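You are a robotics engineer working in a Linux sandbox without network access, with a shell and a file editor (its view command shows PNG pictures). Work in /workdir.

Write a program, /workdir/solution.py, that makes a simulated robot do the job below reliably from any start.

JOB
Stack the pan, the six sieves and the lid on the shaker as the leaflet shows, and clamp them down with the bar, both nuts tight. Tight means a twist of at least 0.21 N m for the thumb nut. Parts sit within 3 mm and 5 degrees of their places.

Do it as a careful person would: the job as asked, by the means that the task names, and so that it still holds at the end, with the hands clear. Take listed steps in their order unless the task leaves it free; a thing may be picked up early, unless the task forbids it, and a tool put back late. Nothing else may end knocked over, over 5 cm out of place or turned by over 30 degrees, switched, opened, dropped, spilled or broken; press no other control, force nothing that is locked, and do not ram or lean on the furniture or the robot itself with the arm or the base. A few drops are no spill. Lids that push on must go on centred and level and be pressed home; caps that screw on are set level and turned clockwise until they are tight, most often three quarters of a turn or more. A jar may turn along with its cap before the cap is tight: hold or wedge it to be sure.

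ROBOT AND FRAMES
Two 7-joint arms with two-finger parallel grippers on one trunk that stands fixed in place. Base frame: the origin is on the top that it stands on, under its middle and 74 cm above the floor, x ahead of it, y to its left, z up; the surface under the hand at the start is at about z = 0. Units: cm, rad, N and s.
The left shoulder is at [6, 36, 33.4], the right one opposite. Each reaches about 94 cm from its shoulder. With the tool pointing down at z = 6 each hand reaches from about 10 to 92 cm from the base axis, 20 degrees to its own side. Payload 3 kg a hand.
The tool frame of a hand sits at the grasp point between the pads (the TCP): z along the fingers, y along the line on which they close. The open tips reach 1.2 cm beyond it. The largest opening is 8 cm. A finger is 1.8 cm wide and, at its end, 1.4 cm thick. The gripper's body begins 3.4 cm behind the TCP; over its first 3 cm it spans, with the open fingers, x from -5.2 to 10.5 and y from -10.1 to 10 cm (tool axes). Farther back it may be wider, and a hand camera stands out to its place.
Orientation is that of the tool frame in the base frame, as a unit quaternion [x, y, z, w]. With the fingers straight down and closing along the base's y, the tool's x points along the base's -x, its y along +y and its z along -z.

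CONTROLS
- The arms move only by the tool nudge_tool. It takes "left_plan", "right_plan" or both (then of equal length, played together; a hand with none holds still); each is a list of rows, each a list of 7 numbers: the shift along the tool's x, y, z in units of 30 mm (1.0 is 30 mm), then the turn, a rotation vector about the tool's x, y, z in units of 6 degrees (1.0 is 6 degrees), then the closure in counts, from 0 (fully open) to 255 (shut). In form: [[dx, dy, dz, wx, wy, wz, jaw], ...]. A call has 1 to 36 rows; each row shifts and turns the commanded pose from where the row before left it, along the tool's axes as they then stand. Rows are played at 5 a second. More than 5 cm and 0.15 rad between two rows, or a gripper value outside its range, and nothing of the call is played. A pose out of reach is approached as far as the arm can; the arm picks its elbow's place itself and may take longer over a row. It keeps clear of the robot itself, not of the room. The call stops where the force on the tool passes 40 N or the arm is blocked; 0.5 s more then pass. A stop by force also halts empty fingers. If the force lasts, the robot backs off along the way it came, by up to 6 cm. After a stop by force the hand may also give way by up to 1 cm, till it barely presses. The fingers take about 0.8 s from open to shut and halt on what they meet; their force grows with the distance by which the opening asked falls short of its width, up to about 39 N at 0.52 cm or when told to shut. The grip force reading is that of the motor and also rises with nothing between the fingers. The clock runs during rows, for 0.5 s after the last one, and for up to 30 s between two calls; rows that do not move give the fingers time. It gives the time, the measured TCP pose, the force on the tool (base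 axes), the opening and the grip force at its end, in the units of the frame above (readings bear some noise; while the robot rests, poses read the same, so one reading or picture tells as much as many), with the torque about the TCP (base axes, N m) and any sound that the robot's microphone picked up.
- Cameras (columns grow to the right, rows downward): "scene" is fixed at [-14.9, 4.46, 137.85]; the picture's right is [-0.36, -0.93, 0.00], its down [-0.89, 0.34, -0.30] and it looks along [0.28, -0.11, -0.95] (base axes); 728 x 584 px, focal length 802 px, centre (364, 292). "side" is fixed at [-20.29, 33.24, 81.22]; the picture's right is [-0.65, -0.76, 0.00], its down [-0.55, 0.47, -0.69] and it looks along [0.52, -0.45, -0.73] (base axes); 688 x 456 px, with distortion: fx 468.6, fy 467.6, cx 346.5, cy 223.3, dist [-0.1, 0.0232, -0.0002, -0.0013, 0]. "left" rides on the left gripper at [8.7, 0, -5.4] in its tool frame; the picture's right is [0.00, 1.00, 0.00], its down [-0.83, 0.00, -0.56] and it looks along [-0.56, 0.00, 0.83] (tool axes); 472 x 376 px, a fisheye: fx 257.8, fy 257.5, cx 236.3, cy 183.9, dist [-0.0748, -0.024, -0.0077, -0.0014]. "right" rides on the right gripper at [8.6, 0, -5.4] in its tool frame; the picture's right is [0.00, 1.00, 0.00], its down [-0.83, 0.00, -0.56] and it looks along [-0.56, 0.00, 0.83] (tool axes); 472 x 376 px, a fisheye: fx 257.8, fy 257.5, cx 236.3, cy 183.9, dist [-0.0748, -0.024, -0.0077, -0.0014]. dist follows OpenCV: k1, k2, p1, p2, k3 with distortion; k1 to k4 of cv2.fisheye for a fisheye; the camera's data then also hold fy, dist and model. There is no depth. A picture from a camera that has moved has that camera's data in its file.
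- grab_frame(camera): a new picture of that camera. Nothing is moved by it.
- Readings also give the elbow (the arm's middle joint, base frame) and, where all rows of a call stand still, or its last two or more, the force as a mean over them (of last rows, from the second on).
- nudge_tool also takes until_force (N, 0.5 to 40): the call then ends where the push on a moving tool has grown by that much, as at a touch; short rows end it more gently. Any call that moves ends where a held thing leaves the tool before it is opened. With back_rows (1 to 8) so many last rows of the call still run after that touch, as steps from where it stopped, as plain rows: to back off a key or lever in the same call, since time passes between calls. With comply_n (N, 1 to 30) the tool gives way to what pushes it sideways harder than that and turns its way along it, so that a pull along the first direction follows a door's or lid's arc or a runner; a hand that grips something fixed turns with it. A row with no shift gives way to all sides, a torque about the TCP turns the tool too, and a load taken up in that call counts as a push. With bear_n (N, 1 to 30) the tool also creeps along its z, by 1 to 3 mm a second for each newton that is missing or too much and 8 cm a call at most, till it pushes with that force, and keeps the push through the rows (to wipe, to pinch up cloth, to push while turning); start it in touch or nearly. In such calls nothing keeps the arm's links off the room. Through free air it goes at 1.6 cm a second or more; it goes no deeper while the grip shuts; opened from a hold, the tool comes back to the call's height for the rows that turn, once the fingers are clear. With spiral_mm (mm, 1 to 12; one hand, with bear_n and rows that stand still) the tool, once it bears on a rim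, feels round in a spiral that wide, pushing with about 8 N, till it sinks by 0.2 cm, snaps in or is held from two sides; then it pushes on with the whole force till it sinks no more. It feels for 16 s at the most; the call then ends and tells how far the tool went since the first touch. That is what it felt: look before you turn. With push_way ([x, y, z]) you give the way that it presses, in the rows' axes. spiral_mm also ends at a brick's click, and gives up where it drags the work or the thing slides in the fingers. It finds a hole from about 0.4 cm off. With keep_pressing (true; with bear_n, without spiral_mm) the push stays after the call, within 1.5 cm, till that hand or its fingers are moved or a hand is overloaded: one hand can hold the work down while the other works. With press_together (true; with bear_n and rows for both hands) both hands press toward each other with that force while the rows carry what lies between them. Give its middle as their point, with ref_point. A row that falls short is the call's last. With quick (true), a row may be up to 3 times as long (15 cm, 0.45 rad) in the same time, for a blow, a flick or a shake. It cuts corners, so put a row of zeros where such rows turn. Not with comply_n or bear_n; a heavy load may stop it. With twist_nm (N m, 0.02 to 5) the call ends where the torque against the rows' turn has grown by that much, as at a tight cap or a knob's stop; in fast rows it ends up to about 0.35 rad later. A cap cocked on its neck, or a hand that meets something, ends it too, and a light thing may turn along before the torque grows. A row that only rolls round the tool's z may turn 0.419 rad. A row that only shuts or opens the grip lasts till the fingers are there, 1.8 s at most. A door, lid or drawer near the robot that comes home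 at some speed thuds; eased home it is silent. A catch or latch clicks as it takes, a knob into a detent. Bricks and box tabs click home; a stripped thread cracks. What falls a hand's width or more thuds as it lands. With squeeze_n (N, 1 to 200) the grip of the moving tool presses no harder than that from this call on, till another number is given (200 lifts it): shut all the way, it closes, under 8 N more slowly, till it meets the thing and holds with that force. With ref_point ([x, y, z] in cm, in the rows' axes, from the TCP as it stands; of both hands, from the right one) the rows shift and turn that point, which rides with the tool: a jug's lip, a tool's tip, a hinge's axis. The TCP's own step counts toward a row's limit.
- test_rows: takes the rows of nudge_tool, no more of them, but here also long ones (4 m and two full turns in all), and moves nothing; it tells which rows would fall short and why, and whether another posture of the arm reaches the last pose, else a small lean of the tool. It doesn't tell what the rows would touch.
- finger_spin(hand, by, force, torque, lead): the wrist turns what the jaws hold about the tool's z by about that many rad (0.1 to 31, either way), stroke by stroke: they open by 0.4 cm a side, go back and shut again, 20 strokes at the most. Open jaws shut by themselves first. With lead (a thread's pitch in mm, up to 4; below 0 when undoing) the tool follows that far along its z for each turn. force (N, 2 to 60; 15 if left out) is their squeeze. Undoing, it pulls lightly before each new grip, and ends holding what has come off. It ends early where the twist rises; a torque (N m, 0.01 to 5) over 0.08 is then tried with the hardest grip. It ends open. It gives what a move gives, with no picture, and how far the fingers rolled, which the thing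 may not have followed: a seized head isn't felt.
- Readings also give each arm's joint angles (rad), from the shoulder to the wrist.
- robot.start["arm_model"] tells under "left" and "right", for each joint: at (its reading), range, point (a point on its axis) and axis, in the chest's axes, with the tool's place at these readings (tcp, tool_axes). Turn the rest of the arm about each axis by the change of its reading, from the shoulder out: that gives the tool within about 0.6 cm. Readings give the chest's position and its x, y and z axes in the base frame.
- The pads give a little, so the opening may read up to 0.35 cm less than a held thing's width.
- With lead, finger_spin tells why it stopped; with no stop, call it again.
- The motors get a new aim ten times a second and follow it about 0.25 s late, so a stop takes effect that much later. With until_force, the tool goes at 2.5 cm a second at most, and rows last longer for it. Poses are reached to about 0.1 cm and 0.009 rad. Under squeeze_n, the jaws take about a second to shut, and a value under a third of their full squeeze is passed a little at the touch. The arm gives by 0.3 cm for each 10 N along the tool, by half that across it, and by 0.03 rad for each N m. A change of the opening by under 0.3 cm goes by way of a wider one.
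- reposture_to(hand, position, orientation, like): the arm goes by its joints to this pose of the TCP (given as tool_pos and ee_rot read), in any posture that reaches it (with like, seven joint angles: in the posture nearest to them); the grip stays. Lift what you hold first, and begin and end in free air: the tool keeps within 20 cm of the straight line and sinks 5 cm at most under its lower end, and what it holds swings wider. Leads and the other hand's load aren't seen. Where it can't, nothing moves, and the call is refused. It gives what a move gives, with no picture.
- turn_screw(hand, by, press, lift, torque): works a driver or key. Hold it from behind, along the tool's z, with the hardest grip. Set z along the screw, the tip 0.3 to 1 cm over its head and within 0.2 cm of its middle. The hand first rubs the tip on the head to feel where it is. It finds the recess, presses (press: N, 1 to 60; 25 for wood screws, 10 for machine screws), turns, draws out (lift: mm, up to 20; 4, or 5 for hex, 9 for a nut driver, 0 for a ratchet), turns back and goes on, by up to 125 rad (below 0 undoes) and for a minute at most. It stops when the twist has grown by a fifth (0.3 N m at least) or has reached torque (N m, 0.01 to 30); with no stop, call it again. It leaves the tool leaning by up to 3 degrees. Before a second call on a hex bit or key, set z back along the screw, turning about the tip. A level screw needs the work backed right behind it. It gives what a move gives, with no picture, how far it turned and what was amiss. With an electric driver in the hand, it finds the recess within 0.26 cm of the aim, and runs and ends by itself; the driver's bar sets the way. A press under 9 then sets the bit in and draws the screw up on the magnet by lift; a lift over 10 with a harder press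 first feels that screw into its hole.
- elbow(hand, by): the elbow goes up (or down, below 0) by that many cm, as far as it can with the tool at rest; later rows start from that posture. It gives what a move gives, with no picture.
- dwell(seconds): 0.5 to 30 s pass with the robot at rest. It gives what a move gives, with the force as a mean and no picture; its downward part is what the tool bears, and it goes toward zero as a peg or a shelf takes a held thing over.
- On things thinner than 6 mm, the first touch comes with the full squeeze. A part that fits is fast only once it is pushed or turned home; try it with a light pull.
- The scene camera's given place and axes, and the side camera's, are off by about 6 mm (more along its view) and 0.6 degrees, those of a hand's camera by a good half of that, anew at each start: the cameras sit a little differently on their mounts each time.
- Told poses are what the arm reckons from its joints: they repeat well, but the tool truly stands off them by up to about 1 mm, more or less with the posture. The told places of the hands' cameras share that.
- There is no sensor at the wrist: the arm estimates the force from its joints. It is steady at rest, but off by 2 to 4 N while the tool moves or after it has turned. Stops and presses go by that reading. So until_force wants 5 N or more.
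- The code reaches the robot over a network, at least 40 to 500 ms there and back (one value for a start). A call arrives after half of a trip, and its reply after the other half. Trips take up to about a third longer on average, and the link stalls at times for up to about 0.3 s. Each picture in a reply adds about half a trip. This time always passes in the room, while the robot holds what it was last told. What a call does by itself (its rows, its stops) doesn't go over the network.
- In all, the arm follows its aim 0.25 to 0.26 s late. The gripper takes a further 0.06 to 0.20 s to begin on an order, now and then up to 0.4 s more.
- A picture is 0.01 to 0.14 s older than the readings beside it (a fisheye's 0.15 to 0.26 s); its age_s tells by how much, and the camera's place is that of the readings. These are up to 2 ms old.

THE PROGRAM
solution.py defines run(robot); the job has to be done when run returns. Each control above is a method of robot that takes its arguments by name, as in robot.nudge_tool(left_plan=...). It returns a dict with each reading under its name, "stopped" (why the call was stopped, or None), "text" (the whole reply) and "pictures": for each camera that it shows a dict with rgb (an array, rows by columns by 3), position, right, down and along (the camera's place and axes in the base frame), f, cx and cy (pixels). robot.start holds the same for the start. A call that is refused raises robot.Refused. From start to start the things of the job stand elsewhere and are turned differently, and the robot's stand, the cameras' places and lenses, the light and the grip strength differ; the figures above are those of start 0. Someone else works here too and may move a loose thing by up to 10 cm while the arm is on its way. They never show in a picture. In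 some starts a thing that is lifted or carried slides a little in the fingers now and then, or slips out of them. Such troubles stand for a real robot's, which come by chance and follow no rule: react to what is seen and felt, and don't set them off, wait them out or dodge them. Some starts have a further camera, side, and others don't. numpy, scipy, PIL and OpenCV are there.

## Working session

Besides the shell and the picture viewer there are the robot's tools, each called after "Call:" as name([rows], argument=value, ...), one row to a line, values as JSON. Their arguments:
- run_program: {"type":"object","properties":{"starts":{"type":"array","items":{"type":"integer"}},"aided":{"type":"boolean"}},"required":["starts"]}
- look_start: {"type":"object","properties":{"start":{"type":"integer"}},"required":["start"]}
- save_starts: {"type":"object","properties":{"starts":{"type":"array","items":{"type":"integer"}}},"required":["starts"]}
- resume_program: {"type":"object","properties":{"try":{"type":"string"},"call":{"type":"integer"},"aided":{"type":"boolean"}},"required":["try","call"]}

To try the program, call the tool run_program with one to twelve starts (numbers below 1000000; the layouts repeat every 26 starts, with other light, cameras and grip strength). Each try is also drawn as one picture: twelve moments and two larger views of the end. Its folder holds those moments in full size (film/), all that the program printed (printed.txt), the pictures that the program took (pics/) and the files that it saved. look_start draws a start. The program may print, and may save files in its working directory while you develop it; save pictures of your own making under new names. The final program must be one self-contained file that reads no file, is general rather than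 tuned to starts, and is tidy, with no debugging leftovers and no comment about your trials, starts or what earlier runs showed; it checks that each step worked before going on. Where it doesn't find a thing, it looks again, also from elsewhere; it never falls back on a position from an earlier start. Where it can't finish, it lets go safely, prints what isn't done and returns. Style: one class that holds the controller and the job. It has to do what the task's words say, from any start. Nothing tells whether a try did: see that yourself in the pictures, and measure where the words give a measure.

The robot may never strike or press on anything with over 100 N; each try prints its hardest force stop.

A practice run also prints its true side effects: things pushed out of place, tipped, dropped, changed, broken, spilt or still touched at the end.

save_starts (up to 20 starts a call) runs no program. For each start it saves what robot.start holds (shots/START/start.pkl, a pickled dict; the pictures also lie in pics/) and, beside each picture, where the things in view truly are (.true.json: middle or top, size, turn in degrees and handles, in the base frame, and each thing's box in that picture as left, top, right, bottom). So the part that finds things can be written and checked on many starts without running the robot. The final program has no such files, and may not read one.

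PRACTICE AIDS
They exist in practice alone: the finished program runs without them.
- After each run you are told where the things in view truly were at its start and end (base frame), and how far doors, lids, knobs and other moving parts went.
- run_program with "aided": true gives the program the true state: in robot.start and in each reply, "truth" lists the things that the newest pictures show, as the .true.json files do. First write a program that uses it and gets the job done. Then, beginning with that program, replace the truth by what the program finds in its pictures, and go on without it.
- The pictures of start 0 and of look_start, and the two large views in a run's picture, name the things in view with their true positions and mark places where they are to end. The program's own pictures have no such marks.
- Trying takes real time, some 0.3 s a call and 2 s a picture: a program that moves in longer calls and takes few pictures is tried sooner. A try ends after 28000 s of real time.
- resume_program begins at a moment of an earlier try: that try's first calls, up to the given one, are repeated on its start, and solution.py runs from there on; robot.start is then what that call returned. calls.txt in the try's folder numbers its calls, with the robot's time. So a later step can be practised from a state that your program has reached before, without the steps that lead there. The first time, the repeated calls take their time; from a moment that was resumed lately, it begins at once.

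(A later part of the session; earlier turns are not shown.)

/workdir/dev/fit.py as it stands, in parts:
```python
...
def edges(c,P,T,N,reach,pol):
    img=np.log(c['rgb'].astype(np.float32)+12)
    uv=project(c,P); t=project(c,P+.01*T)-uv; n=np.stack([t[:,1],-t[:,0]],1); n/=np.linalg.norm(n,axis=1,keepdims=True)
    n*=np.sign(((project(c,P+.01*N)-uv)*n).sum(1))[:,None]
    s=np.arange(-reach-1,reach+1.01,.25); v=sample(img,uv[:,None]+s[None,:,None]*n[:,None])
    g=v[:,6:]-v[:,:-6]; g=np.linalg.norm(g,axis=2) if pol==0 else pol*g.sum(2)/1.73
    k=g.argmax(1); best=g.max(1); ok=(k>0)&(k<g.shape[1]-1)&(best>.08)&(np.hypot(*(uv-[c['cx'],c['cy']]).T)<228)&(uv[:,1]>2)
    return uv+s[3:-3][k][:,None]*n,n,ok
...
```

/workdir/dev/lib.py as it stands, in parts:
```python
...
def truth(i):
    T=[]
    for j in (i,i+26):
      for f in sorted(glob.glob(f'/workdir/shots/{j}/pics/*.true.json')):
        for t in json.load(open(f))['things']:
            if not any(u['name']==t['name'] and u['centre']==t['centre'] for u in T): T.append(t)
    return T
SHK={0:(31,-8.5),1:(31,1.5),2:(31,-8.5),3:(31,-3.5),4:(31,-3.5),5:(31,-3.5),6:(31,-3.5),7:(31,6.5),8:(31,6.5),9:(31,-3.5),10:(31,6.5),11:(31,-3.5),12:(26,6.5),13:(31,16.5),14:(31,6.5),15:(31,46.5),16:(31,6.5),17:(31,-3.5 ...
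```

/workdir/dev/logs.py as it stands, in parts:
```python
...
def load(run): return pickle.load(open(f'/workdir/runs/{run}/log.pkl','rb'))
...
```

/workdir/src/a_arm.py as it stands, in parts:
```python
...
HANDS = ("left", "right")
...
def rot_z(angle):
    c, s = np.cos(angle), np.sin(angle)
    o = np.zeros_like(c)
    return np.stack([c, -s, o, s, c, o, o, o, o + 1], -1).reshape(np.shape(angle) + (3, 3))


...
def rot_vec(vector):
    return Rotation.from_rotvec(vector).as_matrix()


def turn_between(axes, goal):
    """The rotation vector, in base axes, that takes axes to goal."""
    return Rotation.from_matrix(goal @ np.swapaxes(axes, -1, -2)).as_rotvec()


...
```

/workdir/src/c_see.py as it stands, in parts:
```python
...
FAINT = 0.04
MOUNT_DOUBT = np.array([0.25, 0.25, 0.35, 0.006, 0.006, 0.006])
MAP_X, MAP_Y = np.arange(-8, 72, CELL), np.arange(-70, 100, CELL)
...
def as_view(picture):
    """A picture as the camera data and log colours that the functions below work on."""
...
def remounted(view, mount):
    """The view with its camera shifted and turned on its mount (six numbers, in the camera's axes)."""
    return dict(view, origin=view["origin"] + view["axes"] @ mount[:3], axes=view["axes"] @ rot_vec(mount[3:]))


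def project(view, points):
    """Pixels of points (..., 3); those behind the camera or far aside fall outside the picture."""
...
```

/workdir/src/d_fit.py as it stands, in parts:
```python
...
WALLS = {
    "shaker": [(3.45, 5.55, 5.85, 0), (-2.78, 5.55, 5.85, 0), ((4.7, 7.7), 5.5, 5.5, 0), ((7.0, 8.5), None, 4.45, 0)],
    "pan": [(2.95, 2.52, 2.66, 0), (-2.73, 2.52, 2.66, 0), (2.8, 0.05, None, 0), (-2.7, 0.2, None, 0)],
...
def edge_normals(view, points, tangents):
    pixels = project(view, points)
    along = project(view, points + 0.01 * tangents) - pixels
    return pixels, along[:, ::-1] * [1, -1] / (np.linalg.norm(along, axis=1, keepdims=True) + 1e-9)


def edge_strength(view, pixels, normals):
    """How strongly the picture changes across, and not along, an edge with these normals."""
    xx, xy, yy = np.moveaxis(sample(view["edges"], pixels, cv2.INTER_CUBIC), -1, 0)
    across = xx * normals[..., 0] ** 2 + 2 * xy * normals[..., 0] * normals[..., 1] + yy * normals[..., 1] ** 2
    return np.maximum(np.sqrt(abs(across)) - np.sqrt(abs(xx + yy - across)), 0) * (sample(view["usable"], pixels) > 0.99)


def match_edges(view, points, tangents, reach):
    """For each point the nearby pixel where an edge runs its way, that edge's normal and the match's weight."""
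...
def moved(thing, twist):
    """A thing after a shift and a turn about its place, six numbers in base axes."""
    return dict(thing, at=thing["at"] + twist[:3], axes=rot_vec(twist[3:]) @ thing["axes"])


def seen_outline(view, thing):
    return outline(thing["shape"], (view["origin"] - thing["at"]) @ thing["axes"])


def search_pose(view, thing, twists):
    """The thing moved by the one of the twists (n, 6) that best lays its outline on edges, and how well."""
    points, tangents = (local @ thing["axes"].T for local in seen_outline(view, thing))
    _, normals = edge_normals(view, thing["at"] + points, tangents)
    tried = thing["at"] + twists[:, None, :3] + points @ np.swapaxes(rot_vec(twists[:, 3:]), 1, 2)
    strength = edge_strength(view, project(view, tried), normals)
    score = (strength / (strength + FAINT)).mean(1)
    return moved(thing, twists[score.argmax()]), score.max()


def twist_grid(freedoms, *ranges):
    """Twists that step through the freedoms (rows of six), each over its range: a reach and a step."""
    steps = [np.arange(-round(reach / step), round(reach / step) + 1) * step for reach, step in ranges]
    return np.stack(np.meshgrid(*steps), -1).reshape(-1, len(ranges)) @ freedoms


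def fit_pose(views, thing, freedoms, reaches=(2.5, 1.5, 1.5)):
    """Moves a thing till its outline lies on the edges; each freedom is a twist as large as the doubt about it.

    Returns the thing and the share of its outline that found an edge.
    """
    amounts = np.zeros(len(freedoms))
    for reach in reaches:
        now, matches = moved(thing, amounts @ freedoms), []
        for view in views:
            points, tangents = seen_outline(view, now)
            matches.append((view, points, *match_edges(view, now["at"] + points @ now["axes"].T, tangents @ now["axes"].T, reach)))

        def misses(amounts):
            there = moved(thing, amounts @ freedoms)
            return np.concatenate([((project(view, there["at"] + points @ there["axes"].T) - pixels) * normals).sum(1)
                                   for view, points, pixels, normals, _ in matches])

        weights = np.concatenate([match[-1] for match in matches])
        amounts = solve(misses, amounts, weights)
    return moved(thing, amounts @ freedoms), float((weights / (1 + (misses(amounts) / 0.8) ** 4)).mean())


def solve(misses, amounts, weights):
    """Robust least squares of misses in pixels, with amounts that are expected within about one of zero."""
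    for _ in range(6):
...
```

```bash
cd /workdir; cat dev/lib.py dev/logs.py dev/aid.py dev/e.py dev/x2.py dev/x3.py
```

```text
import sys,pickle,time,json,glob
sys.path[:0]=['/workdir']
exec(''.join(open(f).read() for f in sorted(glob.glob('/workdir/src/[a-y]_*.py'))))
from mont import mont
np.set_printoptions(precision=2,suppress=True,linewidth=170)
def start(i): return pickle.load(open(f'/workdir/shots/{i}/start.pkl','rb'))
def truth(i):
    T=[]
    for j in (i,i+26):
      for f in sorted(glob.glob(f'/workdir/shots/{j}/pics/*.true.json')):
        for t in json.load(open(f))['things']:
            if not any(u['name']==t['name'] and u['centre']==t['centre'] for u in T): T.append(t)
    return T
SHK={0:(31,-8.5),1:(31,1.5),2:(31,-8.5),3:(31,-3.5),4:(31,-3.5),5:(31,-3.5),6:(31,-3.5),7:(31,6.5),8:(31,6.5),9:(31,-3.5),10:(31,6.5),11:(31,-3.5),12:(26,6.5),13:(31,16.5),14:(31,6.5),15:(31,46.5),16:(31,6.5),17:(31,-3.5),18:(31,16.5),19:(31,6.5),20:(31,6.5),21:(31,26.5),22:(26,31.5),23:(31,-3.5),24:(31,-8.5),25:(26,1.5)}
from lib import *
def load(run): return pickle.load(open(f'/workdir/runs/{run}/log.pkl','rb'))
def crop(l,at,half=80,K=3,gamma=.7,draw=None,v=None):
    v=v or as_view(l['pic']); im=cv2.resize(l['pic']['rgb'][:,:,::-1],None,fx=K,fy=K,interpolation=cv2.INTER_CUBIC)
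    im=(255*(im/255.)**gamma).astype(np.uint8)
    for P,col in draw or []:
        for u in (project(v,P)+.5)*K-.5: cv2.circle(im,(int(round(u[0])),int(round(u[1]))),0,col,-1)
    u=(project(v,np.array(at,float))*K).astype(int); H=half*K; im=cv2.copyMakeBorder(im,H+400,H+400,H+400,H+400,0)
    return im[u[1]+400:u[1]+400+2*H,u[0]+400:u[0]+400+2*H]
def tr(l,name,near=None):
    T=[t for t in l['truth'] if name in t['name'] and not (name=='bar' and 'rest' in t['name'])]
    if not T: return None
    near=l['state'][l['cam']+'_tool_pos'] if near is None and l['cam'] in HANDS else near
    return min(T,key=lambda t:np.linalg.norm(np.array(t['centre'])-near)) if near is not None else T[0]

import pickle, time
np.set_printoptions(precision=2, suppress=True, linewidth=170)
def true_things(T):
    out=[]; fix=[]
    for t in T:
        n=t['name']; c=np.array(t['centre'],float)
        shape={'catch pan':'pan','sieve lid':'lid','thumb nut':'nut','clamp bar':'bar','bar rest':'rest'}.get(n,'sieve' if n.endswith(' sieve') else None)
        if shape:
            ax=rot_z(np.radians(t['yaw'])) if shape in('bar','rest') else np.eye(3)
            z=c[2]-SHAPES[shape]['height']/2
            out.append(dict(shape=shape,name=n.split()[0] if shape=='sieve' else shape,at=np.r_[c[:2],z if z>.2 else 0],axes=ax))
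        elif n=='leaflet':
            y=np.radians(t['yaw']+90); fix.append(leaflet_solid(c[:2]-10.3*np.array([np.cos(y),np.sin(y)]),y))
        elif 'tin' in n: fix.append(solid((*c[:2],0),(0,0,6),3.9))
    return out,fix

SQUEEZE=30
LOG=[]
class Spy:
    def __init__(s,r): s.r=r; s.start=r.start; s.Refused=r.Refused; s.clock=0
    def __getattr__(s,n):
        def f(**k):
            try: o=getattr(s.r,n)(**k)
            except s.Refused as e:
                print('REFUSED',n,e,{a:np.round(b,2) if isinstance(b,list) else b for a,b in k.items() if 'plan' not in a}); s.bad=s.__dict__.get('bad',0)+1
                if s.bad>30: raise SystemExit
                raise
            if n!='grab_frame':
                h=k.get('hand') or ('left' if 'left_plan' in k else 'right')
                t=[l for l in o['text'].split('\n') if not l.startswith(('left_','right_','chest','clock','hardest press','stops so far')) and 'joints allow' not in l and not l.startswith('stopped in')]
                x=f" dq{abs(np.array(o[h+'_joint angles'])-k['like']).max():.2f}" if 'like' in k else ''
                print(n[:5],h[0],o[h+'_tool_pos'],'w',o[h+'_width'],'F',o[h+'_force'],f"dt{o['clock']-s.clock:.1f}"+x,(o['stopped'] or '')[:70],t or ''); s.clock=o['clock']
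            return o
        return f
class Dev(SieveStacker):
    def snap(s,c,tag):
        r=s.robot.grab_frame(camera=c); LOG.append(dict(cam=c,tag=tag,pic=r['pictures'][c],state={k:v for k,v in s.state.items() if k not in('pictures','truth')},truth=r.get('truth'),aim=dict(s.aim),held=dict(s.held),shaker=s.shaker)); return r
    def look(s,h): s.snap(h,'top')
    def knows(s,t): return True
    def examine(s,h,t):
        T,_=true_things(s.snap(h,'near '+t['name'])['truth']); T=[u for u in T if u['name']==t['name']]
        if not T: return False
        u=min(T,key=lambda u:np.linalg.norm(u['at']-t['at'])); d=np.linalg.norm(u['at']-t['at']); t.update(u)
        if d>.5: print('MOVED',t['name'],d)
        return d<1
    def check_load(s,h): s.snap(h,'load')
    def survey(s):
        for h in HANDS: s.park(h)
        T=[]
        for c in s.robot.start['pictures']: T+=[t for t in s.snap(c,'parked')['truth'] if not any(u['centre']==t['centre'] for u in T)]
        s.things,fix=true_things(T); s.things=[t for t in s.things if np.linalg.norm(t['at'][:2]-s.shaker[:2])>7]; return fix
    def find(s,n):
        if not any(t['name']==n for t in s.things): s.survey()
        return [t for t in s.things if t['name']==n][0]
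    def calib(s,h):
        for yaw in (0,90,180,270):
            goals=[dict(hand=h,point=np.r_[s.shaker[:2],32]-rot_z(np.radians(yaw+d))[:,0]*a,axes=tool_axes(np.radians(yaw+d)),cost=abs(d)/30+abs(a-8)/8) for d in(0,-30,30) for a in(0,8,16)]
            if s.reach(s.approaches(goals,s.obstacles(),s.tool_balls(h))): s.snap(h,'calib')
        s.opening[h]=7
        for lean in(0,-45):
            way=s.reach(s.seat_ways(h,'pan',held_as('pan',np.radians(lean))))
            if way:
                for z in (12,4.5): s.slide(h,way['point']+z*UP); s.snap(h,'calib low')
                s.slide(h,way['point']+way['back']); break
    def put(s,h,name,off):
        load=s.held[h]; way=s.reach(s.seat_ways(h,name,load,off)); p=way['point']; s.working=h
        print('PUT',name,p,np.degrees(way['yaw']),way['top']); s.snap(h,'carry '+name)
        if not s.holds(h): print('LOST carry',name); return False
        s.slide(h,p+{'bar':4,'nut':2.5}.get(name,1.5)*UP); r=s.snap(h,'above '+name)
        if not s.holds(h): print('LOST above',name); s.slide(h,p+way['back']); return False
        tp,ta=s.pose(h); t=min([t for t in r['truth'] if name in t['name']],key=lambda t:np.linalg.norm(t['centre']-tp))
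        d=t['centre']-(tp+ta@(load['at']+load['axes'][:,2]*SHAPES[load['shape']]['height']/2)); print('INHAND',name,(d@ta).round(2),t['tilt'])
        if np.linalg.norm(d)>.2: p=p-d; s.slide(h,p+{'bar':4,'nut':2.5}.get(name,1.5)*UP)
        s.slide(h,p-1.2*UP,step=.15,until_force=8); print('TOUCH',name,(s.pose(h)[0]-p).round(2)); s.snap(h,'touch '+name)
        s.held[h]=None; s.set_opening(h,SHAPES[load['shape']]['width']+1.2); s.slide(h,p+4*UP); r=s.snap(h,'placed '+name); s.slide(h,p+way['back'])
        print('TRUE',[(t['name'],t['centre'],t['tilt']) for t in r['truth'] if name in t['name']]); s.placed.append(name); return True
def run(robot):
    J=Dev(Spy(robot)); _,c=find_ring(as_view(robot.start['pictures']['scene'])); J.shaker=np.r_[np.round((c-[1,1.5])/5)*5+[1,1.5],0]; print(J.shaker)
    J.fixtures=shaker_solids(J.shaker)+room_solids(J.shaker)
    try:
        fix=J.survey(); J.fixtures+=fix
        if not any(f[4]==21 for f in fix): J.fixtures.append(leaflet_solid(J.shaker[:2]+[20.5,0],0.))
        for h in HANDS: J.calib(h)
        for name,off in [(n,0.) for n in ('pan',)+SIEVES+('lid','bar')]+[('nut',6.2),('nut',-6.2)]:
            for k in range(3):
                h=J.fetch(name,off)
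                if h and J.put(h,name,off): break
        J.survey()
    finally:
        pickle.dump(LOG,open('log.pkl','wb')); print(' '*1500)
from logs import *
np.set_printoptions(precision=3)
for run in ('013_start4','018_start5','018_start15','018_start0','018_start22'):
    L=[l for l in load(run) if l['tag'].startswith('calib')]
    c=np.r_[SHK[int(run.split('start')[1])],0.]
    V=[(l['cam'],as_view(l['pic'])) for l in L]
    t=time.time(); p,m,q=calibrate(V,c+[.3,-.3,0]); print(run,len(V),p-c,m['left'],m['right'],round(q,2),round(time.time()-t,1))
    for h,v in V:
        f,q=fit_pose([remounted(v,m[h])],as_shaker(p),np.eye(6)[:2]); print('   ',h[0],(f['at'][:2]-c[:2]).round(2),round(q,2),end='')
    print()
from logs import *
import logs, lib
np.set_printoptions(precision=3)
D0=np.array([3.45,5.55,5.85,2.78,5.55,5.85,4.7,7.7,5.5,5.5,7,8.5,4.45])
names='Ro zof zoa Ri zif zia px py zpf zpa bx by zb'.split()
def walls(d): return [(d[0],d[1],d[2],0),(-d[3],d[4],d[5],0),((d[6],d[7]),d[8],d[9],0),((d[10],d[11]),None,d[12],0)]
def pts(d,eye):
    P=[];T=[]
    for (size,f,a,_),(s0,_,_,_) in zip(walls(d),walls(D0)):
        WALLS['x']=[(s0,1. if f is not None else None,0.,0)]; p,t=outline('x',eye); o=np.cross(UP,t)
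        if np.ndim(size): p[:,:2]+=o[:,:2]*(np.array(size)-s0)
        else: p[:,:2]*=size/s0
        p[:,2]=np.where(p[:,2]>.5,f if f is not None else 0,a); P.append(p); T.append(t)
    return np.concatenate(P),np.concatenate(T)
views=[];keys=[]
for run in ('013_start4','018_start5','018_start15','018_start0','018_start22'):
    L=[l for l in load(run) if l['tag'].startswith('calib')]
    c=np.r_[SHK[int(run.split('start')[1])],0.]
    V=[(l['cam'],as_view(l['pic'])) for l in L]; p,m,q=calibrate(V,c)
    for h,v in V:
        if (run,h) not in keys: keys.append((run,h))
        views.append([v,c,keys.index((run,h)),m[h].copy()])
d=D0.copy(); nk=len(keys); N=13+6*nk+6*len(views); mounts=np.zeros((nk,6))
for v in views: mounts[v[2]]=v[3]
TS=np.array([.05,.05,.05,.002,.002,.002])
for it in range(8):
    H=np.zeros((N,N)); g=np.zeros(N); rs=[]
    for i,(v,c,k,m) in enumerate(views):
        vv=remounted(v,m); eye=vv['origin']-c; P,T=pts(d,eye); px,n,w=match_edges(vv,P+c,T,2. if it<3 else 1.5)
        f=lambda d,m:((project(remounted(v,m),pts(d,eye)[0]+c)-px)*n).sum(1)
        r=f(d,m); Jd=np.stack([(f(d+e,m)-r)/1e-3 for e in 1e-3*np.eye(13)],1); Jm=np.stack([(f(d,m+e)-r)/1e-5 for e in 1e-5*np.eye(6)],1)
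        J=np.c_[Jd,Jm]; idx=np.r_[:13,13+6*nk+6*i+np.arange(6)]; w=w/(1+(r/.6)**2)
        H[np.ix_(idx,idx)]+=J.T*w@J; g[idx]+=J.T*w@r; rs.append(np.sqrt((w*r*r).sum()/w.sum()))
        a=13+6*k+np.arange(6); b=idx[13:]; e=(m-mounts[k])/TS**2
        H[a,a]+=TS**-2;H[b,b]+=TS**-2;H[a,b]-=TS**-2;H[b,a]-=TS**-2; g[b]+=e; g[a]-=e
    for k in range(nk): a=13+6*k+np.arange(6); H[a,a]+=MOUNT_DOUBT**-2; g[a]+=mounts[k]/MOUNT_DOUBT**2
    H[np.arange(13),np.arange(13)]+=1
    x=-np.linalg.solve(H,g); d+=x[:13]; mounts+=x[13:13+6*nk].reshape(nk,6)
    for i,v in enumerate(views): v[3]=v[3]+x[13+6*nk+6*i:][:6]
    print(dict(zip(names,d.round(2).tolist())),np.mean(rs).round(2))
print(np.sqrt(np.diag(np.linalg.inv(H)))[:19]); print(np.c_[mounts]); print(np.array([v[3]-mounts[v[2]] for v in views]).std(0))
```

View /workdir/start0/pics/000_scene.png

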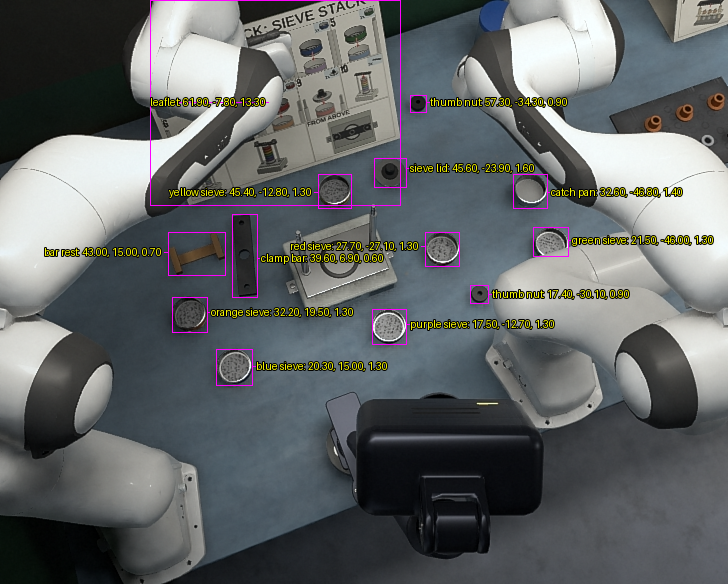

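```bash
cd /workdir; cat mont.py; cat > dev/y0.py <<'E'
from logs import *
for run in ('016_start4','017_start4','018_start5','018_start0','018_start15'):
    L=load(run); print(run,len(L),' | '.join(f"{i}:{l['cam'][0]} {l['tag']}" for i,l in enumerate(L)))
E
cd dev; python y0.py | cut -c1-2500
```

```text
import cv2, numpy as np, sys
def mont(files, cols, out, scale=1.0, labels=None):
    ims=[cv2.imread(f) if isinstance(f,str) else f for f in files]
    ims=[cv2.resize(i,None,fx=scale,fy=scale,interpolation=cv2.INTER_AREA if scale<1 else cv2.INTER_CUBIC) for i in ims]
    h=max(i.shape[0] for i in ims); w=max(i.shape[1] for i in ims)
    rows=(len(ims)+cols-1)//cols
    M=np.zeros((rows*h,cols*w,3),np.uint8)
    for k,i in enumerate(ims):
        r,c=divmod(k,cols); M[r*h:r*h+i.shape[0],c*w:c*w+i.shape[1]]=i
        if labels: cv2.putText(M,str(labels[k]),(c*w+4,r*h+16),0,0.55,(0,255,255),1,cv2.LINE_AA)
    cv2.imwrite(out,M)
016_start4 46 0:s scene | 1:r top | 2:r near pan | 3:r load | 4:r carry pan | 5:r above pan | 6:r placed pan | 7:r top | 8:r near purple | 9:r load | 10:r carry purple | 11:r above purple | 12:r placed purple | 13:l top | 14:l near blue | 15:l load | 16:l carry blue | 17:l above blue | 18:l placed blue | 19:l top | 20:l near green | 21:l load | 22:l carry green | 23:l above green | 24:l placed green | 25:r top | 26:r near yellow | 27:r load | 28:r carry yellow | 29:r above yellow | 30:r placed yellow | 31:r top | 32:r near orange | 33:r load | 34:r carry orange | 35:r above orange | 36:r placed orange | 37:l top | 38:l near red | 39:l load | 40:l carry red | 41:l above red | 42:l placed red | 43:r top | 44:r near lid | 45:r load
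017_start4 37 0:s scene | 1:r top | 2:r near lid | 3:r top | 4:r near lid | 5:r load | 6:r carry lid | 7:r above lid | 8:r placed lid | 9:l top | 10:l near bar | 11:l load | 12:l carry bar | 13:l above bar | 14:l placed bar | 15:l top | 16:l near nut | 17:l load | 18:l carry nut | 19:l above nut | 20:l on nut | 21:s side | 22:l spun | 23:l spun | 24:l spun | 25:l placed nut | 26:r top | 27:r near nut | 28:r load | 29:r carry nut | 30:r above nut | 31:r on nut | 32:s side | 33:r spun | 34:r spun | 35:r spun | 36:r placed nut
018_start5 117 0:s parked | 1:r parked | 2:l parked | 3:s parked | 4:l calib | 5:l calib | 6:l calib | 7:l calib | 8:l calib low | 9:l calib low | 10:r calib | 11:r calib | 12:r calib | 13:r calib | 14:r calib low | 15:r calib low | 16:l top | 17:l near pan | 18:l load | 19:l carry pan | 20:l above pan | 21:l touch pan | 22:l placed pan | 23:l top | 24:l near purple | 25:l load | 26:l carry purple | 27:l above purple | 28:l touch purple | 29:l placed purple | 30:r top | 31:r near blue | 32:r load | 33:r carry blue | 34:r above blue | 35:r touch blue | 36:r placed blue | 37:r top | 38:r near green | 39:r load | 40:r carry green | 41:r above green | 42:r touch green | 43:r placed green | 44:r top | 45:r near yellow | 46:r load | 47:r carry yellow | 48:r above yellow | 49:r touch yellow | 50:r placed yellow | 51:r top | 52:r near orange | 53:r load | 54:r carry orange | 55:r above orange | 56:r touch orange | 57:r placed orange | 58:r top | 59:r near red | 60:r load | 61:r load | 62:r top | 63:r near red | 64:r load | 65:r carry red | 66:r above red | 67:r touch red | 68:r placed red | 69:r top | 70:r near lid | 71:r load | 72:r carry lid | 73:r above lid | 74:r touch lid | 75:r placed lid | 76:l top | 77:l near bar | 78:l top | 79:l near bar | 80:l top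 | 81:l near bar | 82:l top | 83:l near bar | 84:l top | 85:l near bar | 86:l load | 87:l load | 88:r top | 89:r near bar | 90:r load | 91:r carry bar | 92:r above bar | 93:r touch bar | 94:r placed bar | 95:r top | 96:r near nut | 97:r load | 98:r load | 99:r top | 100:r near nut | 101:r load | 102:r carry nut | 103:r above nut | 104:r touch nut | 105:r placed nut | 106:r top | 107:r near nut | 108:r load | 109:r carry nut | 110:r above nut | 111:r touch nut | 112:r placed nut | 113:s parked | 114:r parked | 115:l parked | 116:s parked
018_start0 107 0:s parked | 1:r parked | 2:l parked | 3:s parked | 4:l calib | 5:l calib | 6:l calib | 7:l calib | 8:l calib low | 9:l calib low | 10:r calib | 11:r calib | 12:r calib | 13:r calib | 14:r calib low | 15:r calib low | 16:r top | 17:r near pan | 18:r load | 19:r carry pan | 20:r above pan | 21:r touch pan | 22:r placed pan | 23:l top | 24:l near purple | 25:l load | 26:l carry purple | 27:l above purple | 28:l touch purple | 29:l placed purple | 30:r top | 31:r near blue | 32:r load | 33:r carry blue | 34:r above blue | 35:r touch blue | 36:r placed blue | 37:r top | 38:r near green | 39:r load | 40:r carry green | 41:r above green | 42:r touch green | 43:r placed green | 44:r top | 45:r near yellow | 46:r load | 47:r carry yellow | 48:r above yellow | 49:r touch yellow | 50:r placed yellow | 51:r top | 52:r near orange | 53:r load | 54:r carry orange | 55:r above orange | 56:r touch orange | 57:r placed orange | 58:l top | 59:l near red | 60:l load | 61:l carry red | 62:l above red | 63:l touch red | 64:l placed red | 65:l top | 66:l near lid | 67:l load | 68:l carry lid | 69:l above lid | 70:l touch lid | 71:l placed lid | 72:l top | 73:l near bar | 74:l load | 75:l carry bar | 76:l above bar | 77:l touch bar | 78:l placed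 bar | 79:l top | 80:l near nut | 81:l load | 82:l load | 83:r top | 84:r near nut | 85:r load | 86:r load | 87:l top | 88:l near nut | 89:l top | 90:l near nut | 91:l load | 92:l carry nut | 93:l above nut | 94:l touch nut | 95:l placed nut | 96:l top | 97:l near nut | 98:l load | 99:l carry nut | 100:l above nut | 101:l touch nut | 102:l placed nut | 103:s parked | 104:r parked | 105:l parked | 106:s parked
018_start15 166 0:s parked | 1:r parked | 2:l parked | 3:s parked | 4:l calib | 5:l calib | 6:l calib | 7:l calib | 8:l calib low | 9:l calib low | 10:r calib | 11:l top | 12:l near pan | 13:l load | 14:l carry pan | 15:l above pan | 16:l touch pan | 17:l placed pan | 18:l top | 19:l near purple | 20:l load | 21:l load | 22:l top | 23:l near purple | 24:l load | 25:l carry purple | 26:s parked | 27:r parked | 28:l parked | 29:s parked | 30:l top | 31:l near purple | 32:l load | 33:l carry purple | 34:l above purple | 35:l touch purple | 36:l placed purple | 37:l top | 38:l near blue | 39:l load | 40:l carry blue | 41:l above blue | 42:l touch blue | 43:l placed blue | 44:l top | 45:l near green | 46:l load | 47:l carry green | 48:l above green | 49:l touch green | 50:l placed green | 51:l top | 52:l near yellow | 53:l load | 54:l carry yellow | 55:l above yellow | 56:l touch yellow | 57:l placed yellow | 58:l top | 59:l near orange | 60:l load | 61:l carry orange | 62:l above orange | 63:l touch orange | 64:l placed orange | 65:r top | 66:r near red | 67:r load | 68:r load | 69:l top | 70:l near red | 71:l load | 72:l carry red | 73:l above red | 74:l touch red | 75:l placed red | 76:l top | 77:l near lid | 78:l load | 79:s parked | 80:r parked | 81:l parked | 82:s parked | 83:l top | 84:l near lid | 85:l top | 86:l near lid | 87:l load | 88:s parked | 89:r parked |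 90:l parked | 91:s parked | 92:l top | 93:l near lid | 94:l load | 95:s parked | 96:r parked | 97:l parked | 98:s parked | 99:l top | 100:l near lid | 101:l load | 102:s parked | 103:r parked | 104:l parked | 105:s parked | 106:l top | 107:l near lid | 108:l load | 109:s parked | 110:r parked | 111:l parked | 112:s parked | 113:l top | 114:l near lid | 115:l load | 116:s parked | 117:r parked | 118:l parked | 119:s parked | 120:l top | 121:l near lid | 122:l load | 123:s parked | 124:r parked | 125:l parked | 126:s parked | 127:l top | 128:l near lid | 129:l load | 130:s parked | 131:r parked | 132:l parked | 133:s parked | 134:l top | 135:l near lid | 136:l load | 137:l carry lid | 138:l above lid | 139:l touch lid | 140:l placed lid | 141:l top | 142:l near bar | 143:l load | 144:l carry bar | 145:l above bar | 146:l touch bar | 147:l placed bar | 148:l top | 149:l near nut | 150:l load | 151:l carry nut | 152:l above nut | 153:l touch nut | 154:l placed nut | 155:l top | 156:l near nut | 157:l load | 158:l carry nut | 159:l above nut | 160:l touch nut | 161:l placed nut | 162:s parked | 163:
```

```bash
cd /workdir/dev; cat w3.py w4.py w6.py; ls -t ../v | head -30
```

```text
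exec(open('/workdir/dev/lib.py').read())
import re
P=pickle.load(open('/workdir/runs/015_start4/probe.pkl','rb'))
from collections import Counter
print(Counter(re.sub(r'[\d.]+','#',p['r']['text'])[:150] for p in P).most_common(12))
rows=[]
for p in P:
    t=p['r']['text']
    if 'row 1' in t: continue
    m=re.search(r"row 2: the arm would meet the robot's body; short by ([\d.]+) cm",t)
    if not m: continue
    h=p['h']; d=p['end']-p['mid']; L=np.linalg.norm(d); s=float(m.group(1))
    q=follow(h,p['q'][None],p['mid']-p['p'],turn_between(p['ax'],p['a2']),steps=16)[-1]
    q=follow(h,q,d*(L-s)/L,steps=8)[-1,0]
    c,r,k=arm_balls(h,q,hand_balls(8))
    c2,r2,k2=arm_balls(OTHER[h],p['oq'],HAND_BALLS)
    go=(np.linalg.norm(c[:,None]-c2,axis=2)-r[:,None]-r2)
    gs=(np.linalg.norm(c[k>=5][:,None]-c[k<2],axis=2)-r[k>=5][:,None]-r[k<2])
    feet = np.concatenate([FOOT_BALLS + np.r_[SHOULDER[hh][:2], 0, 0] for hh in HANDS])
    gf=(np.linalg.norm(c[k>=3][:,None]-feet[:,:3],axis=2)-r[k>=3][:,None]-feet[:,3])
    gp=distance(c,room_solids([31,-3.5])[2:])-r
    tcp=tool_pose(h,q)[0]
    a,b=np.unravel_index(go.argmin(),go.shape)
    own=np.sign(tcp[1])==np.sign(SHOULDER[h][1])
    rows.append((0 if abs(tcp[1])<18 else 1 if own else 2,h[0],tcp,f"other {go.min():.1f} ({k[a]},{k2[b]}) self {gs.min():.1f} feet {gf.min():.1f} pole {gp.min():.1f}({k[gp.argmin()]}) r={np.hypot(tcp[0]-6,abs(tcp[1])-36):.1f} q4={q[3]:.2f} lim={within_limits(q)}"))
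for r in sorted(rows,key=lambda r:(r[0],r[2][2])): print(*r)
exec(open('/workdir/dev/lib.py').read())
import re
P=pickle.load(open('/workdir/runs/015_start4/probe.pkl','rb'))
D=[]
for p in P:
    t=p['r']['text']
    if 'row 1' in t: continue
    m=re.search(r"row 2: the arm would meet the robot's body; short by ([\d.]+) cm and ([\d.]+) rad",t)
    if not m or float(m.group(2))>0.02: continue
    d=p['end']-p['mid']; L=np.linalg.norm(d); s=float(m.group(1))
    tcp=p['mid']+d*(L-s)/L
    if s>L-.3: continue
    if abs(tcp[1])>15 and tcp[2]<15 and np.hypot(tcp[0]-6,abs(tcp[1])-36)<23 and np.hypot(tcp[0]-6,abs(tcp[1])-36)>10: D.append((tcp,p['a2'],p['h']))
D.append((np.array([18.1,-25.4,11.85]),np.array([[.97,-.26,0],[-.26,-.97,0],[0,0,-1]]),'left'))

im=np.full((900,900,3),255,np.uint8); K=18
def px(x,y): return int(450+ (y)*K), int(600-(x)*K)
for tcp,a,h in D:
    s=np.sign(tcp[1]); 
    box=np.array([[3.2,10.2,0],[3.2,-10.2,0],[-3.2,-10.2,0],[-3.2,10.2,0]])@a.T+tcp
    cam=np.array([[10.5,2,0],[10.5,-2,0],[3,-2,0],[3,2,0]])@a.T+tcp
    col=(int(255-tcp[2]*17),0,int(tcp[2]*17))
    for b in (box,cam): cv2.polylines(im,[np.array([px(p[0]-6,36-abs(p[1])) for p in b])],True,col,1,cv2.LINE_AA)
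for r in (7.6,10): cv2.circle(im,px(0,0),int(r*K),(0,160,0),1)
cv2.imwrite('v/w4.png',im); print(len(D))
from lib import *
exec(open('aid.py').read())
class FR: pass
i=15
r=FR(); r.start=dict(start(i)); 
for h in HANDS: r.start[h+'_joint angles']=PARKED
J=SieveStacker(r); J.things,fix=true_things(truth(i)); J.shaker=np.r_[SHK[i],0.]
fix.append(leaflet_solid((51.6,46.5),0.))
J.fixtures=fix+shaker_solids(J.shaker)+room_solids(J.shaker)
for t in J.things: print(t['name'],t['at'])
t=[t for t in J.things if t['name']=='purple'][0]
solids=J.obstacles(t); tb=hand_balls(7.7); out=[]
for hand in HANDS:
  for lean in range(-60,36,5):
    for spin in range(0,360,5):
        g=dict(load=held_as('sieve',np.radians(lean)),spin=np.radians(spin),roll=0)
        p,a=grip_pose(t,g); b=p+tb[:,:3]@a.T
        r1=(distance(b,solids)-tb[:,3]).min(); r2=ball_gaps(b,tb[:,3],FOOT_BALLS[:,:3],FOOT_BALLS[:,3])
        if r1<0 or r2<-1: continue
        q=postures(hand,p,a)
        if not len(q): continue
        c=J.clearance(hand,q,solids,tb); k=c.argmax()
        out.append((c[k],hand,lean,spin,r1,r2,q[k]))
out.sort(key=lambda o:-o[0])
for o in out[:25]: print(*[round(x,1) if isinstance(x,float) else x for x in o])
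print()
for o in out[:6]:
    _,hand,lean,spin,_,_,q=o
    p,a=tool_pose(hand,q)
    for rise,aside in GRIP_LINES+((5,10),(5,-10)):
        back=rise*UP+aside*np.cross(a[:,1],UP)
        path=follow(hand,q[None],back[None],steps=8)
        print(lean,spin,back,J.clearance(hand,path,solids,tb).min().round(1),within_limits(path).all(),within_limits(path[-1],True),path[-1,0])
a.png
w4.png
w2.png
b.png
```

```bash
cd /workdir/dev; cat v2.py v3.py v4.py t9.py t10.py | cut -c1-220; python - <<'E'
from lib import *
for i in (0,15,22):
    print(i,[(t['name'],t['centre'],t.get('size')) for t in truth(i) if 'sieve' not in t['name']])
print(sorted({t['name'] for i in range(20) for t in truth(i)}))
E
```

```text
import sys; sys.path[:0]=['/workdir','/workdir/dev']
from geo import *
from mont import mont
ims=[]
for i in (0,6,12,15,21,22,24,33):
    c=start(i)['pictures']['scene']
    o=ortho(c,-10,80,-70,100,1.3,.4)
    f=np.log(cv2.GaussianBlur(o,(0,0),.7).astype(np.float32)+6); b=f[...,2]-f[...,0]
    ims+=[o[:,:,::-1].copy(),cv2.applyColorMap(np.clip(b*250+100,0,255).astype(np.uint8),cv2.COLORMAP_TURBO)]
mont(ims,4,'/workdir/v/a.png',1.1)
from lib import *
def line(im,v,P,col):
    uv=project(v,np.array(P,float))*K
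    cv2.polylines(im,[uv.round().astype(np.int32)+K//2],False,col,1,cv2.LINE_AA)
def circ(c,r,z): a=np.linspace(0,6.3,40); return np.c_[c[0]+r*np.cos(a),c[1]+r*np.sin(a),z+0*a]
K=3
def pic(v,rgb,at):
    im=cv2.resize(rgb[:,:,::-1],None,fx=K,fy=K,interpolation=cv2.INTER_CUBIC); im=(255*(im/255.)**.7).astype(np.uint8)
    line(im,v,circ((0,0),5.5,0),(0,255,255)); line(im,v,[(7.5,3,10),(7.5,-3,10),(-10,-3,10),(-10,3,10),(7.5,3,10)],(0,0,255))
    for y in(36,-36):
        line(im,v,circ((6,y),7.4,0),(0,255,255)); line(im,v,circ((6,y),5.7,14),(0,0,255))
    u=(project(v,np.array(at,float))*K).astype(int); im=cv2.copyMakeBorder(im,300,300,300,300,0)
    return im[u[1]+70:u[1]+530,u[0]+70:u[0]+530]
ims=[]
for i,c,at in((0,'side',(0,0,6)),(6,'scene',(0,0,6)),(22,'scene',(0,0,6)),(0,'side',(6,-36,6)),(22,'scene',(6,36,6)),(9,'side',(0,0,6)),(17,'side',(0,0,6))):
    p=start(i)['pictures'][c]; ims.append(pic(as_view(p),p['rgb'],at))
L=pickle.load(open('/workdir/runs/006_start4/log.pkl','rb'))
for k,at in((12,(0,0,6)),): ims.append(pic(as_view(L[k][1]),L[k][1]['rgb'],at))
mont([i for i in ims if i.size],4,'/workdir/v/a.png',1)
import sys; sys.path[:0]=['/workdir','/workdir/dev']
from geo import *
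from mont import mont
ims=[]
for i,x,y in ((0,39.6,6.9),(1,12.7,4.2),(5,46.5,6.2),(11,31,12),(13,48.4,35.4),(18,43.5,16),(41,15,48.6),(25,11.8,-1.5),(6,39,30),(7,45.5,36),(8,35,27),(21,43,56),(20,40,29),(12,29,35),(2,41.7,3.3)):
    c=start(i)['pictures']['scene']
    o=ortho(c,x-16,x+16,y-16,y+16,1.3,.09); o=(255*(o/255.)**.7).astype(np.uint8)
    ims.append(o[:,:,::-1].copy())
mont(ims,5,'/workdir/v/a.png',1,[0,1,5,11,13,18,15,25,6,7,8,21,20,12,2])
from geo import *
import sys; sys.path.insert(0,'..')
from mont import mont
ims=[]
for i in (7,13,12,5):
    c=start(i)['pictures']['scene']
    im=ortho(c,-5,70,-55,75,1.5,0.2).astype(np.float32)
    L=np.log(cv2.GaussianBlur(im,(0,0),0.8)+6)
    b=L[...,2]-L[...,0]; g=L[...,1]-(L[...,2]+L[...,0])/2; l=L.mean(2)
    core=np.zeros(b.shape,bool); core[100:300,150:500]=True
    b0=np.median(b[core]); g0=np.median(g[core]); l0=np.median(l[core]); print(i,b0,g0,np.exp(l0))
    ims+= [im[:,:,::-1].astype(np.uint8), cv2.cvtColor(np.clip(60-(b-b0)*400,0,255).astype(np.uint8),cv2.COLOR_GRAY2BGR), cv2.cvtColor(np.clip(128+(l-l0)*110,0,255).astype(np.uint8),cv2.COLOR_GRAY2BGR)]
mont(ims,3,'../v/a.png')
from geo import *
import sys,os; sys.path.insert(0,'..'); os.chdir('..')
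from mont import mont
from truth import truth
ims=[]
for i in range(26):
    T=truth(i); l=[t for t in T if t['name']=='leaflet']
    l=l[0] if l else dict(centre=[61.9,46.5,13.3],yaw=-90)
    a=np.radians(l['yaw']+90); R=Rot.from_euler('z',a).as_matrix()
    U,V=np.meshgrid(np.linspace(21,-21,280),np.linspace(1,0,190))
    P=np.stack([-9.65+V*19.3,U,V*26.5-13.3],-1)@R.T+l['centre']
    best=None
    for j in (i,i+26):
      if j>45: continue
      for c in start(j)['pictures'].values():
        if c.get('model')=='fisheye': continue
        uv=project(c,P).astype(np.float32); im=cv2.remap(c['rgb'],uv[...,0],uv[...,1],cv2.INTER_CUBIC)[:,:,::-1]
        s=((im[...,2].astype(int)-im[...,0])>35).sum()
        if best is None or s>best[0]: best=(s,im)
    ims.append(best[1])
    if i<20:
        A={(t['name'],tuple(t['centre'])) for t in T if 'sieve' in t['name'] or 'nut' in t['name']}; B={(t['name'],tuple(t['centre'])) for t in truth(i+26) if 'sieve' in t['name'] or 'nut' in t['name']}
        print(i,A==B,list(start(i+26)['pictures']),start(i+26)['left_tool_pos'],start(i)['left_tool_pos'],end=' | ')
mont(ims,7,'v/a.png',1,list(range(26)))
0 [('catch pan', [32.6, -46.8, 1.4], [5.9, 5.9, 2.7]), ('clamp bar', [39.6, 6.9, 0.6], [15.4, 3.2, 1.2]), ('thumb nut', [17.4, -30.1, 0.9], [3.0, 3.0, 1.8]), ('thumb nut', [57.3, -34.3, 0.9], [3.0, 3.0, 1.8]), ('leaflet', [61.9, -7.8, 13.3], [42.0, 19.3, 26.5]), ('bar rest', [43.0, 15.0, 0.7], [9.2, 5.0, 1.4]), ('iron powder tin', [65.0, -53.5, 4.5], [7.4, 7.4, 9.0])]
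15 [('catch pan', [37.8, 15.9, 1.4], [5.9, 5.9, 2.7]), ('clamp bar', [34.7, 66.0, 0.6], [15.4, 3.2, 1.2]), ('thumb nut', [44.7, 44.3, 0.9], [3.0, 3.0, 1.8]), ('thumb nut', [42.3, 32.8, 0.9], [3.0, 3.0, 1.8]), ('iron powder tin', [65.0, 1.5, 4.5], [7.4, 7.4, 9.0]), ('bronze powder tin', [66.0, -9.0, 4.5], [7.4, 7.4, 9.0])]
22 [('catch pan', [31.0, 13.0, 1.4], [5.9, 5.9, 2.7]), ('clamp bar', [44.7, 66.6, 1.5], [15.4, 3.2, 1.2]), ('thumb nut', [39.1, 33.2, 0.9], [3.0, 3.0, 1.8]), ('thumb nut', [36.8, 26.2, 0.9], [3.0, 3.0, 1.8]), ('leaflet', [56.9, 31.5, 13.3], [42.0, 19.3, 26.5])]
['bar rest', 'blue sieve', 'bronze powder tin', 'catch pan', 'clamp bar', 'green sieve', 'iron powder tin', 'leaflet', 'orange sieve', 'purple sieve', 'red sieve', 'sieve lid', 'thumb nut', 'yellow sieve']
```

```bash
cd /workdir; python - <<'E'
import re
s=open('src/d_fit.py').read()
s=s.replace('''    "shaker": [(3.45, 5.55, 5.85, 0), (-2.78, 5.55, 5.85, 0), ((4.7, 7.7), 5.5, 5.5, 0), ((7.0, 8.5), None, 4.45, 0)],''',
'''    "shaker": [(3.44, 5.46, 5.91, 0), (-2.79, 5.48, 5.89, 0), ((4.53, 7.54), 5.18, 5.52, 0), ((6.95, 8.45), None, 4.07, 0)],''')
i=s.index('def search_pose')
s=s[:i]+'''def search_pose(view, thing, twists):
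    """The thing moved by the one of the twists (n, 6) that best lays its outline on edges."""
    points, tangents = (local @ thing["axes"].T for local in seen_outline(view, thing))
    _, normals = edge_normals(view, thing["at"] + points, tangents)
    tried = thing["at"] + twists[:, None, :3] + points @ np.swapaxes(rot_vec(twists[:, 3:]), 1, 2)
    strength = edge_strength(view, project(view, tried), normals)
    return moved(thing, twists[(strength / (strength + FAINT)).mean(1).argmax()])


def twist_grid(freedoms, *ranges):
    """Twists that step through the freedoms (rows of six), each over its range: a reach and a step."""
    steps = [np.arange(-round(reach / step), round(reach / step) + 1) * step for reach, step in ranges]
    return np.stack(np.meshgrid(*steps), -1).reshape(-1, len(ranges)) @ freedoms


def fit_pose(view, thing, freedoms, reaches=(2.5, 1.5, 1.5)):
    """Moves a thing till its outline lies on the edges; each freedom is a twist as large as the doubt about it.

    The thing that is returned also tells the share of its outline that found an edge, and its twist's covariance.
    """
    amounts, steps = np.zeros(len(freedoms)), 1e-3 * np.eye(len(freedoms))
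    for reach in reaches:
        now = moved(thing, amounts @ freedoms)
        points, tangents = seen_outline(view, now)
        pixels, normals, weights = match_edges(view, now["at"] + points @ now["axes"].T, tangents @ now["axes"].T, reach)

        def misses(amounts):
            there = moved(thing, amounts @ freedoms)
            return ((project(view, there["at"] + points @ there["axes"].T) - pixels) * normals).sum(1)

        slopes = np.stack([misses(amounts + step) - misses(amounts - step) for step in steps], 1) / 2e-3
        for _ in range(6):
            miss = misses(amounts)
            weighted = slopes.T * weights / (1 + (miss / 0.6) ** 2)
            spread = np.linalg.inv(weighted @ slopes + np.eye(len(amounts)))
            amounts = amounts - spread @ (weighted @ miss + amounts)
    return dict(moved(thing, amounts @ freedoms), doubt=freedoms.T @ spread @ freedoms,
                match=float((weights / (1 + (misses(amounts) / 0.8) ** 4)).mean()))


def as_shaker(place):
    return dict(shape="shaker", at=np.r_[place[:2], 0.0], axes=rot_z(place[2]))


def calibrate(views, place):
    """From the hands' views of the empty shaker: its place (x, y, yaw) and how each camera sits on its mount.

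    Each view shows the shaker a little off; that twist is put down to the place, the mount and the arm's own error.
    """
    doubts = np.r_[1.0, 1.0, 0.1, np.tile(MOUNT_DOUBT, 2)]
    values = np.zeros(len(doubts))
    for reach in (1.6, 0.4, 0.0):
        shaker = as_shaker(place + values[:3])
        normal, push, matches = np.diag(doubts ** -2.0), -values / doubts ** 2, []
        for hand, view in views:
            mount = 3 + 6 * HANDS.index(hand) + np.arange(6)
            view = remounted(view, values[mount])
            seen = search_pose(view, shaker, twist_grid(np.eye(6)[:2], (reach, 0.1), (reach, 0.1)))
            seen = fit_pose(view, seen, np.diag([0.5, 0.5, 0.5, 0.02, 0.02, 0.03]))
            axes = view["axes"].T
            by_mount = np.block([[-axes, 0 * axes], [np.cross(shaker["at"] - view["origin"], axes), -axes]]).T
            slopes = np.zeros((6, len(doubts)))
            slopes[[0, 1, 5], [0, 1, 2]], slopes[:, mount] = 1, by_mount
            weight = np.linalg.inv(seen["doubt"] + by_mount * ARM_DOUBT ** 2 @ by_mount.T) * (seen["match"] > 0.3)
            normal += slopes.T @ weight @ slopes
            push += slopes.T @ weight @ np.r_[seen["at"] - shaker["at"], turn_between(shaker["axes"], seen["axes"])]
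            matches.append(seen["match"])
        values += np.linalg.solve(normal, push)
    return place + values[:3], dict(zip(HANDS, values[3:].reshape(2, 6))), matches
'''
open('src/d_fit.py','w').write(s)
s=open('src/c_see.py').read()
s=s.replace("MOUNT_DOUBT = np.array([0.25, 0.25, 0.35, 0.006, 0.006, 0.006])","MOUNT_DOUBT = np.array([0.25, 0.25, 0.4, 0.005, 0.005, 0.005])\nARM_DOUBT = np.array([0.04, 0.04, 0.04, 0.0015, 0.0015, 0.0015])")
open('src/c_see.py','w').write(s)
E
cat > dev/x2.py <<'E'
from logs import *
np.set_printoptions(precision=3)
C={}
for run in ('013_start4','018_start5','018_start15','018_start0','018_start22'):
    L=[l for l in load(run) if l['tag'].startswith('calib')]
    c=np.r_[SHK[int(run.split('start')[1])],0.]
    V=[(l['cam'],as_view(l['pic'])) for l in L]
    t=time.time(); p,m,q=calibrate(V,c+[.3,-.3,0]); print(run,len(V),p-c,m['left'],m['right'],np.round(q,2),round(time.time()-t,1)); C[int(run.split('start')[1])]=(p,m)
    for h,v in V:
        f=fit_pose(remounted(v,m[h]),as_shaker(p),np.eye(6)[:2]); print('   ',h[0],(f['at'][:2]-c[:2]).round(2),end='')
    print()
pickle.dump(C,open('calib.pkl','wb'))
E
cd dev; python x2.py
```

```text
013_start4 16 [-0.088  0.007 -0.002] [ 0.225 -0.181 -0.176 -0.     0.001  0.001] [ 0.264 -0.221  0.056 -0.     0.004  0.002] [0.79 0.71 0.72 0.76 0.77 0.74 0.75 0.67 0.78 0.7  0.71 0.78 0.74 0.7  0.78 0.66] 1.5
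    l [-0.1   0.07]    l [-0.12  0.13]    l [-0.15  0.06]    l [-0.12  0.01]    l [-0.09  0.04]    l [-0.09  0.02]    l [-0.11  0.02]    l [-0.13 -0.  ]    r [-0.1   0.05]    r [-0.07  0.01]    r [-0.1   0.03]    r [-0.07 -0.  ]    r [-0.08 -0.01]    r [-0.07 -0.02]    r [-0.07 -0.02]    r [-0.07  0.01]
018_start5 12 [-0.039 -0.011  0.   ] [ 0.338 -0.008  0.056 -0.005  0.008 -0.003] [-0.202 -0.063 -0.079  0.003  0.007 -0.001] [0.79 0.62 0.76 0.67 0.75 0.74 0.83 0.78 0.83 0.83 0.8  0.71] 0.9
    l [-0.02 -0.07]    l [ 0.06 -0.03]    l [0.11 0.08]    l [0.04 0.03]    l [ 0.07 -0.07]    l [ 0.03 -0.05]    r [-0.2  0. ]    r [-0.13 -0.01]    r [-0.1   0.06]    r [-0.16  0.03]    r [-0.09  0.01]    r [-0.07 -0.03]
018_start15 7 [ 0.052 -0.022  0.001] [ 0.275  0.063  0.49  -0.     0.002  0.003] [ 0.211 -0.275  0.044  0.001  0.003 -0.004] [0.82 0.67 0.77 0.68 0.8  0.67 0.74] 0.5
    l [ 0.03 -0.01]    l [ 0.04 -0.02]    l [ 0.04 -0.03]    l [-0.    0.01]    l [ 0.04 -0.01]    l [ 0.08 -0.03]    r [ 0.07 -0.01]
018_start0 12 [-0.052 -0.011 -0.   ] [ 0.005  0.148  0.232 -0.005 -0.001  0.   ] [-0.1    0.145  0.785  0.005  0.004 -0.002] [0.81 0.78 0.8  0.79 0.81 0.77 0.82 0.77 0.81 0.85 0.78 0.7 ] 0.8
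    l [-0.06  0.04]    l [-0.09  0.02]    l [-0.04  0.06]    l [-0.08  0.04]    l [-0.03 -0.01]    l [-0.05 -0.  ]    r [-0.    0.01]    r [ 0.   -0.06]    r [-0.05  0.  ]    r [-0.06 -0.05]    r [-0.05 -0.03]    r [-0.05 -0.03]
018_start22 8 [ 0.073 -0.013  0.001] [-0.088  0.118 -0.372  0.001  0.004  0.001] [-0.206  0.469 -0.355 -0.003  0.003  0.007] [0.78 0.84 0.84 0.79 0.71 0.79 0.68 0.74] 0.6
    l [ 0.09 -0.02]    l [ 0.06 -0.02]    l [0.11 0.1 ]    l [ 0.1  -0.01]    l [ 0.11 -0.  ]    r [ 0.07 -0.03]    r [ 0.05 -0.07]    r [0.03 0.01]
```

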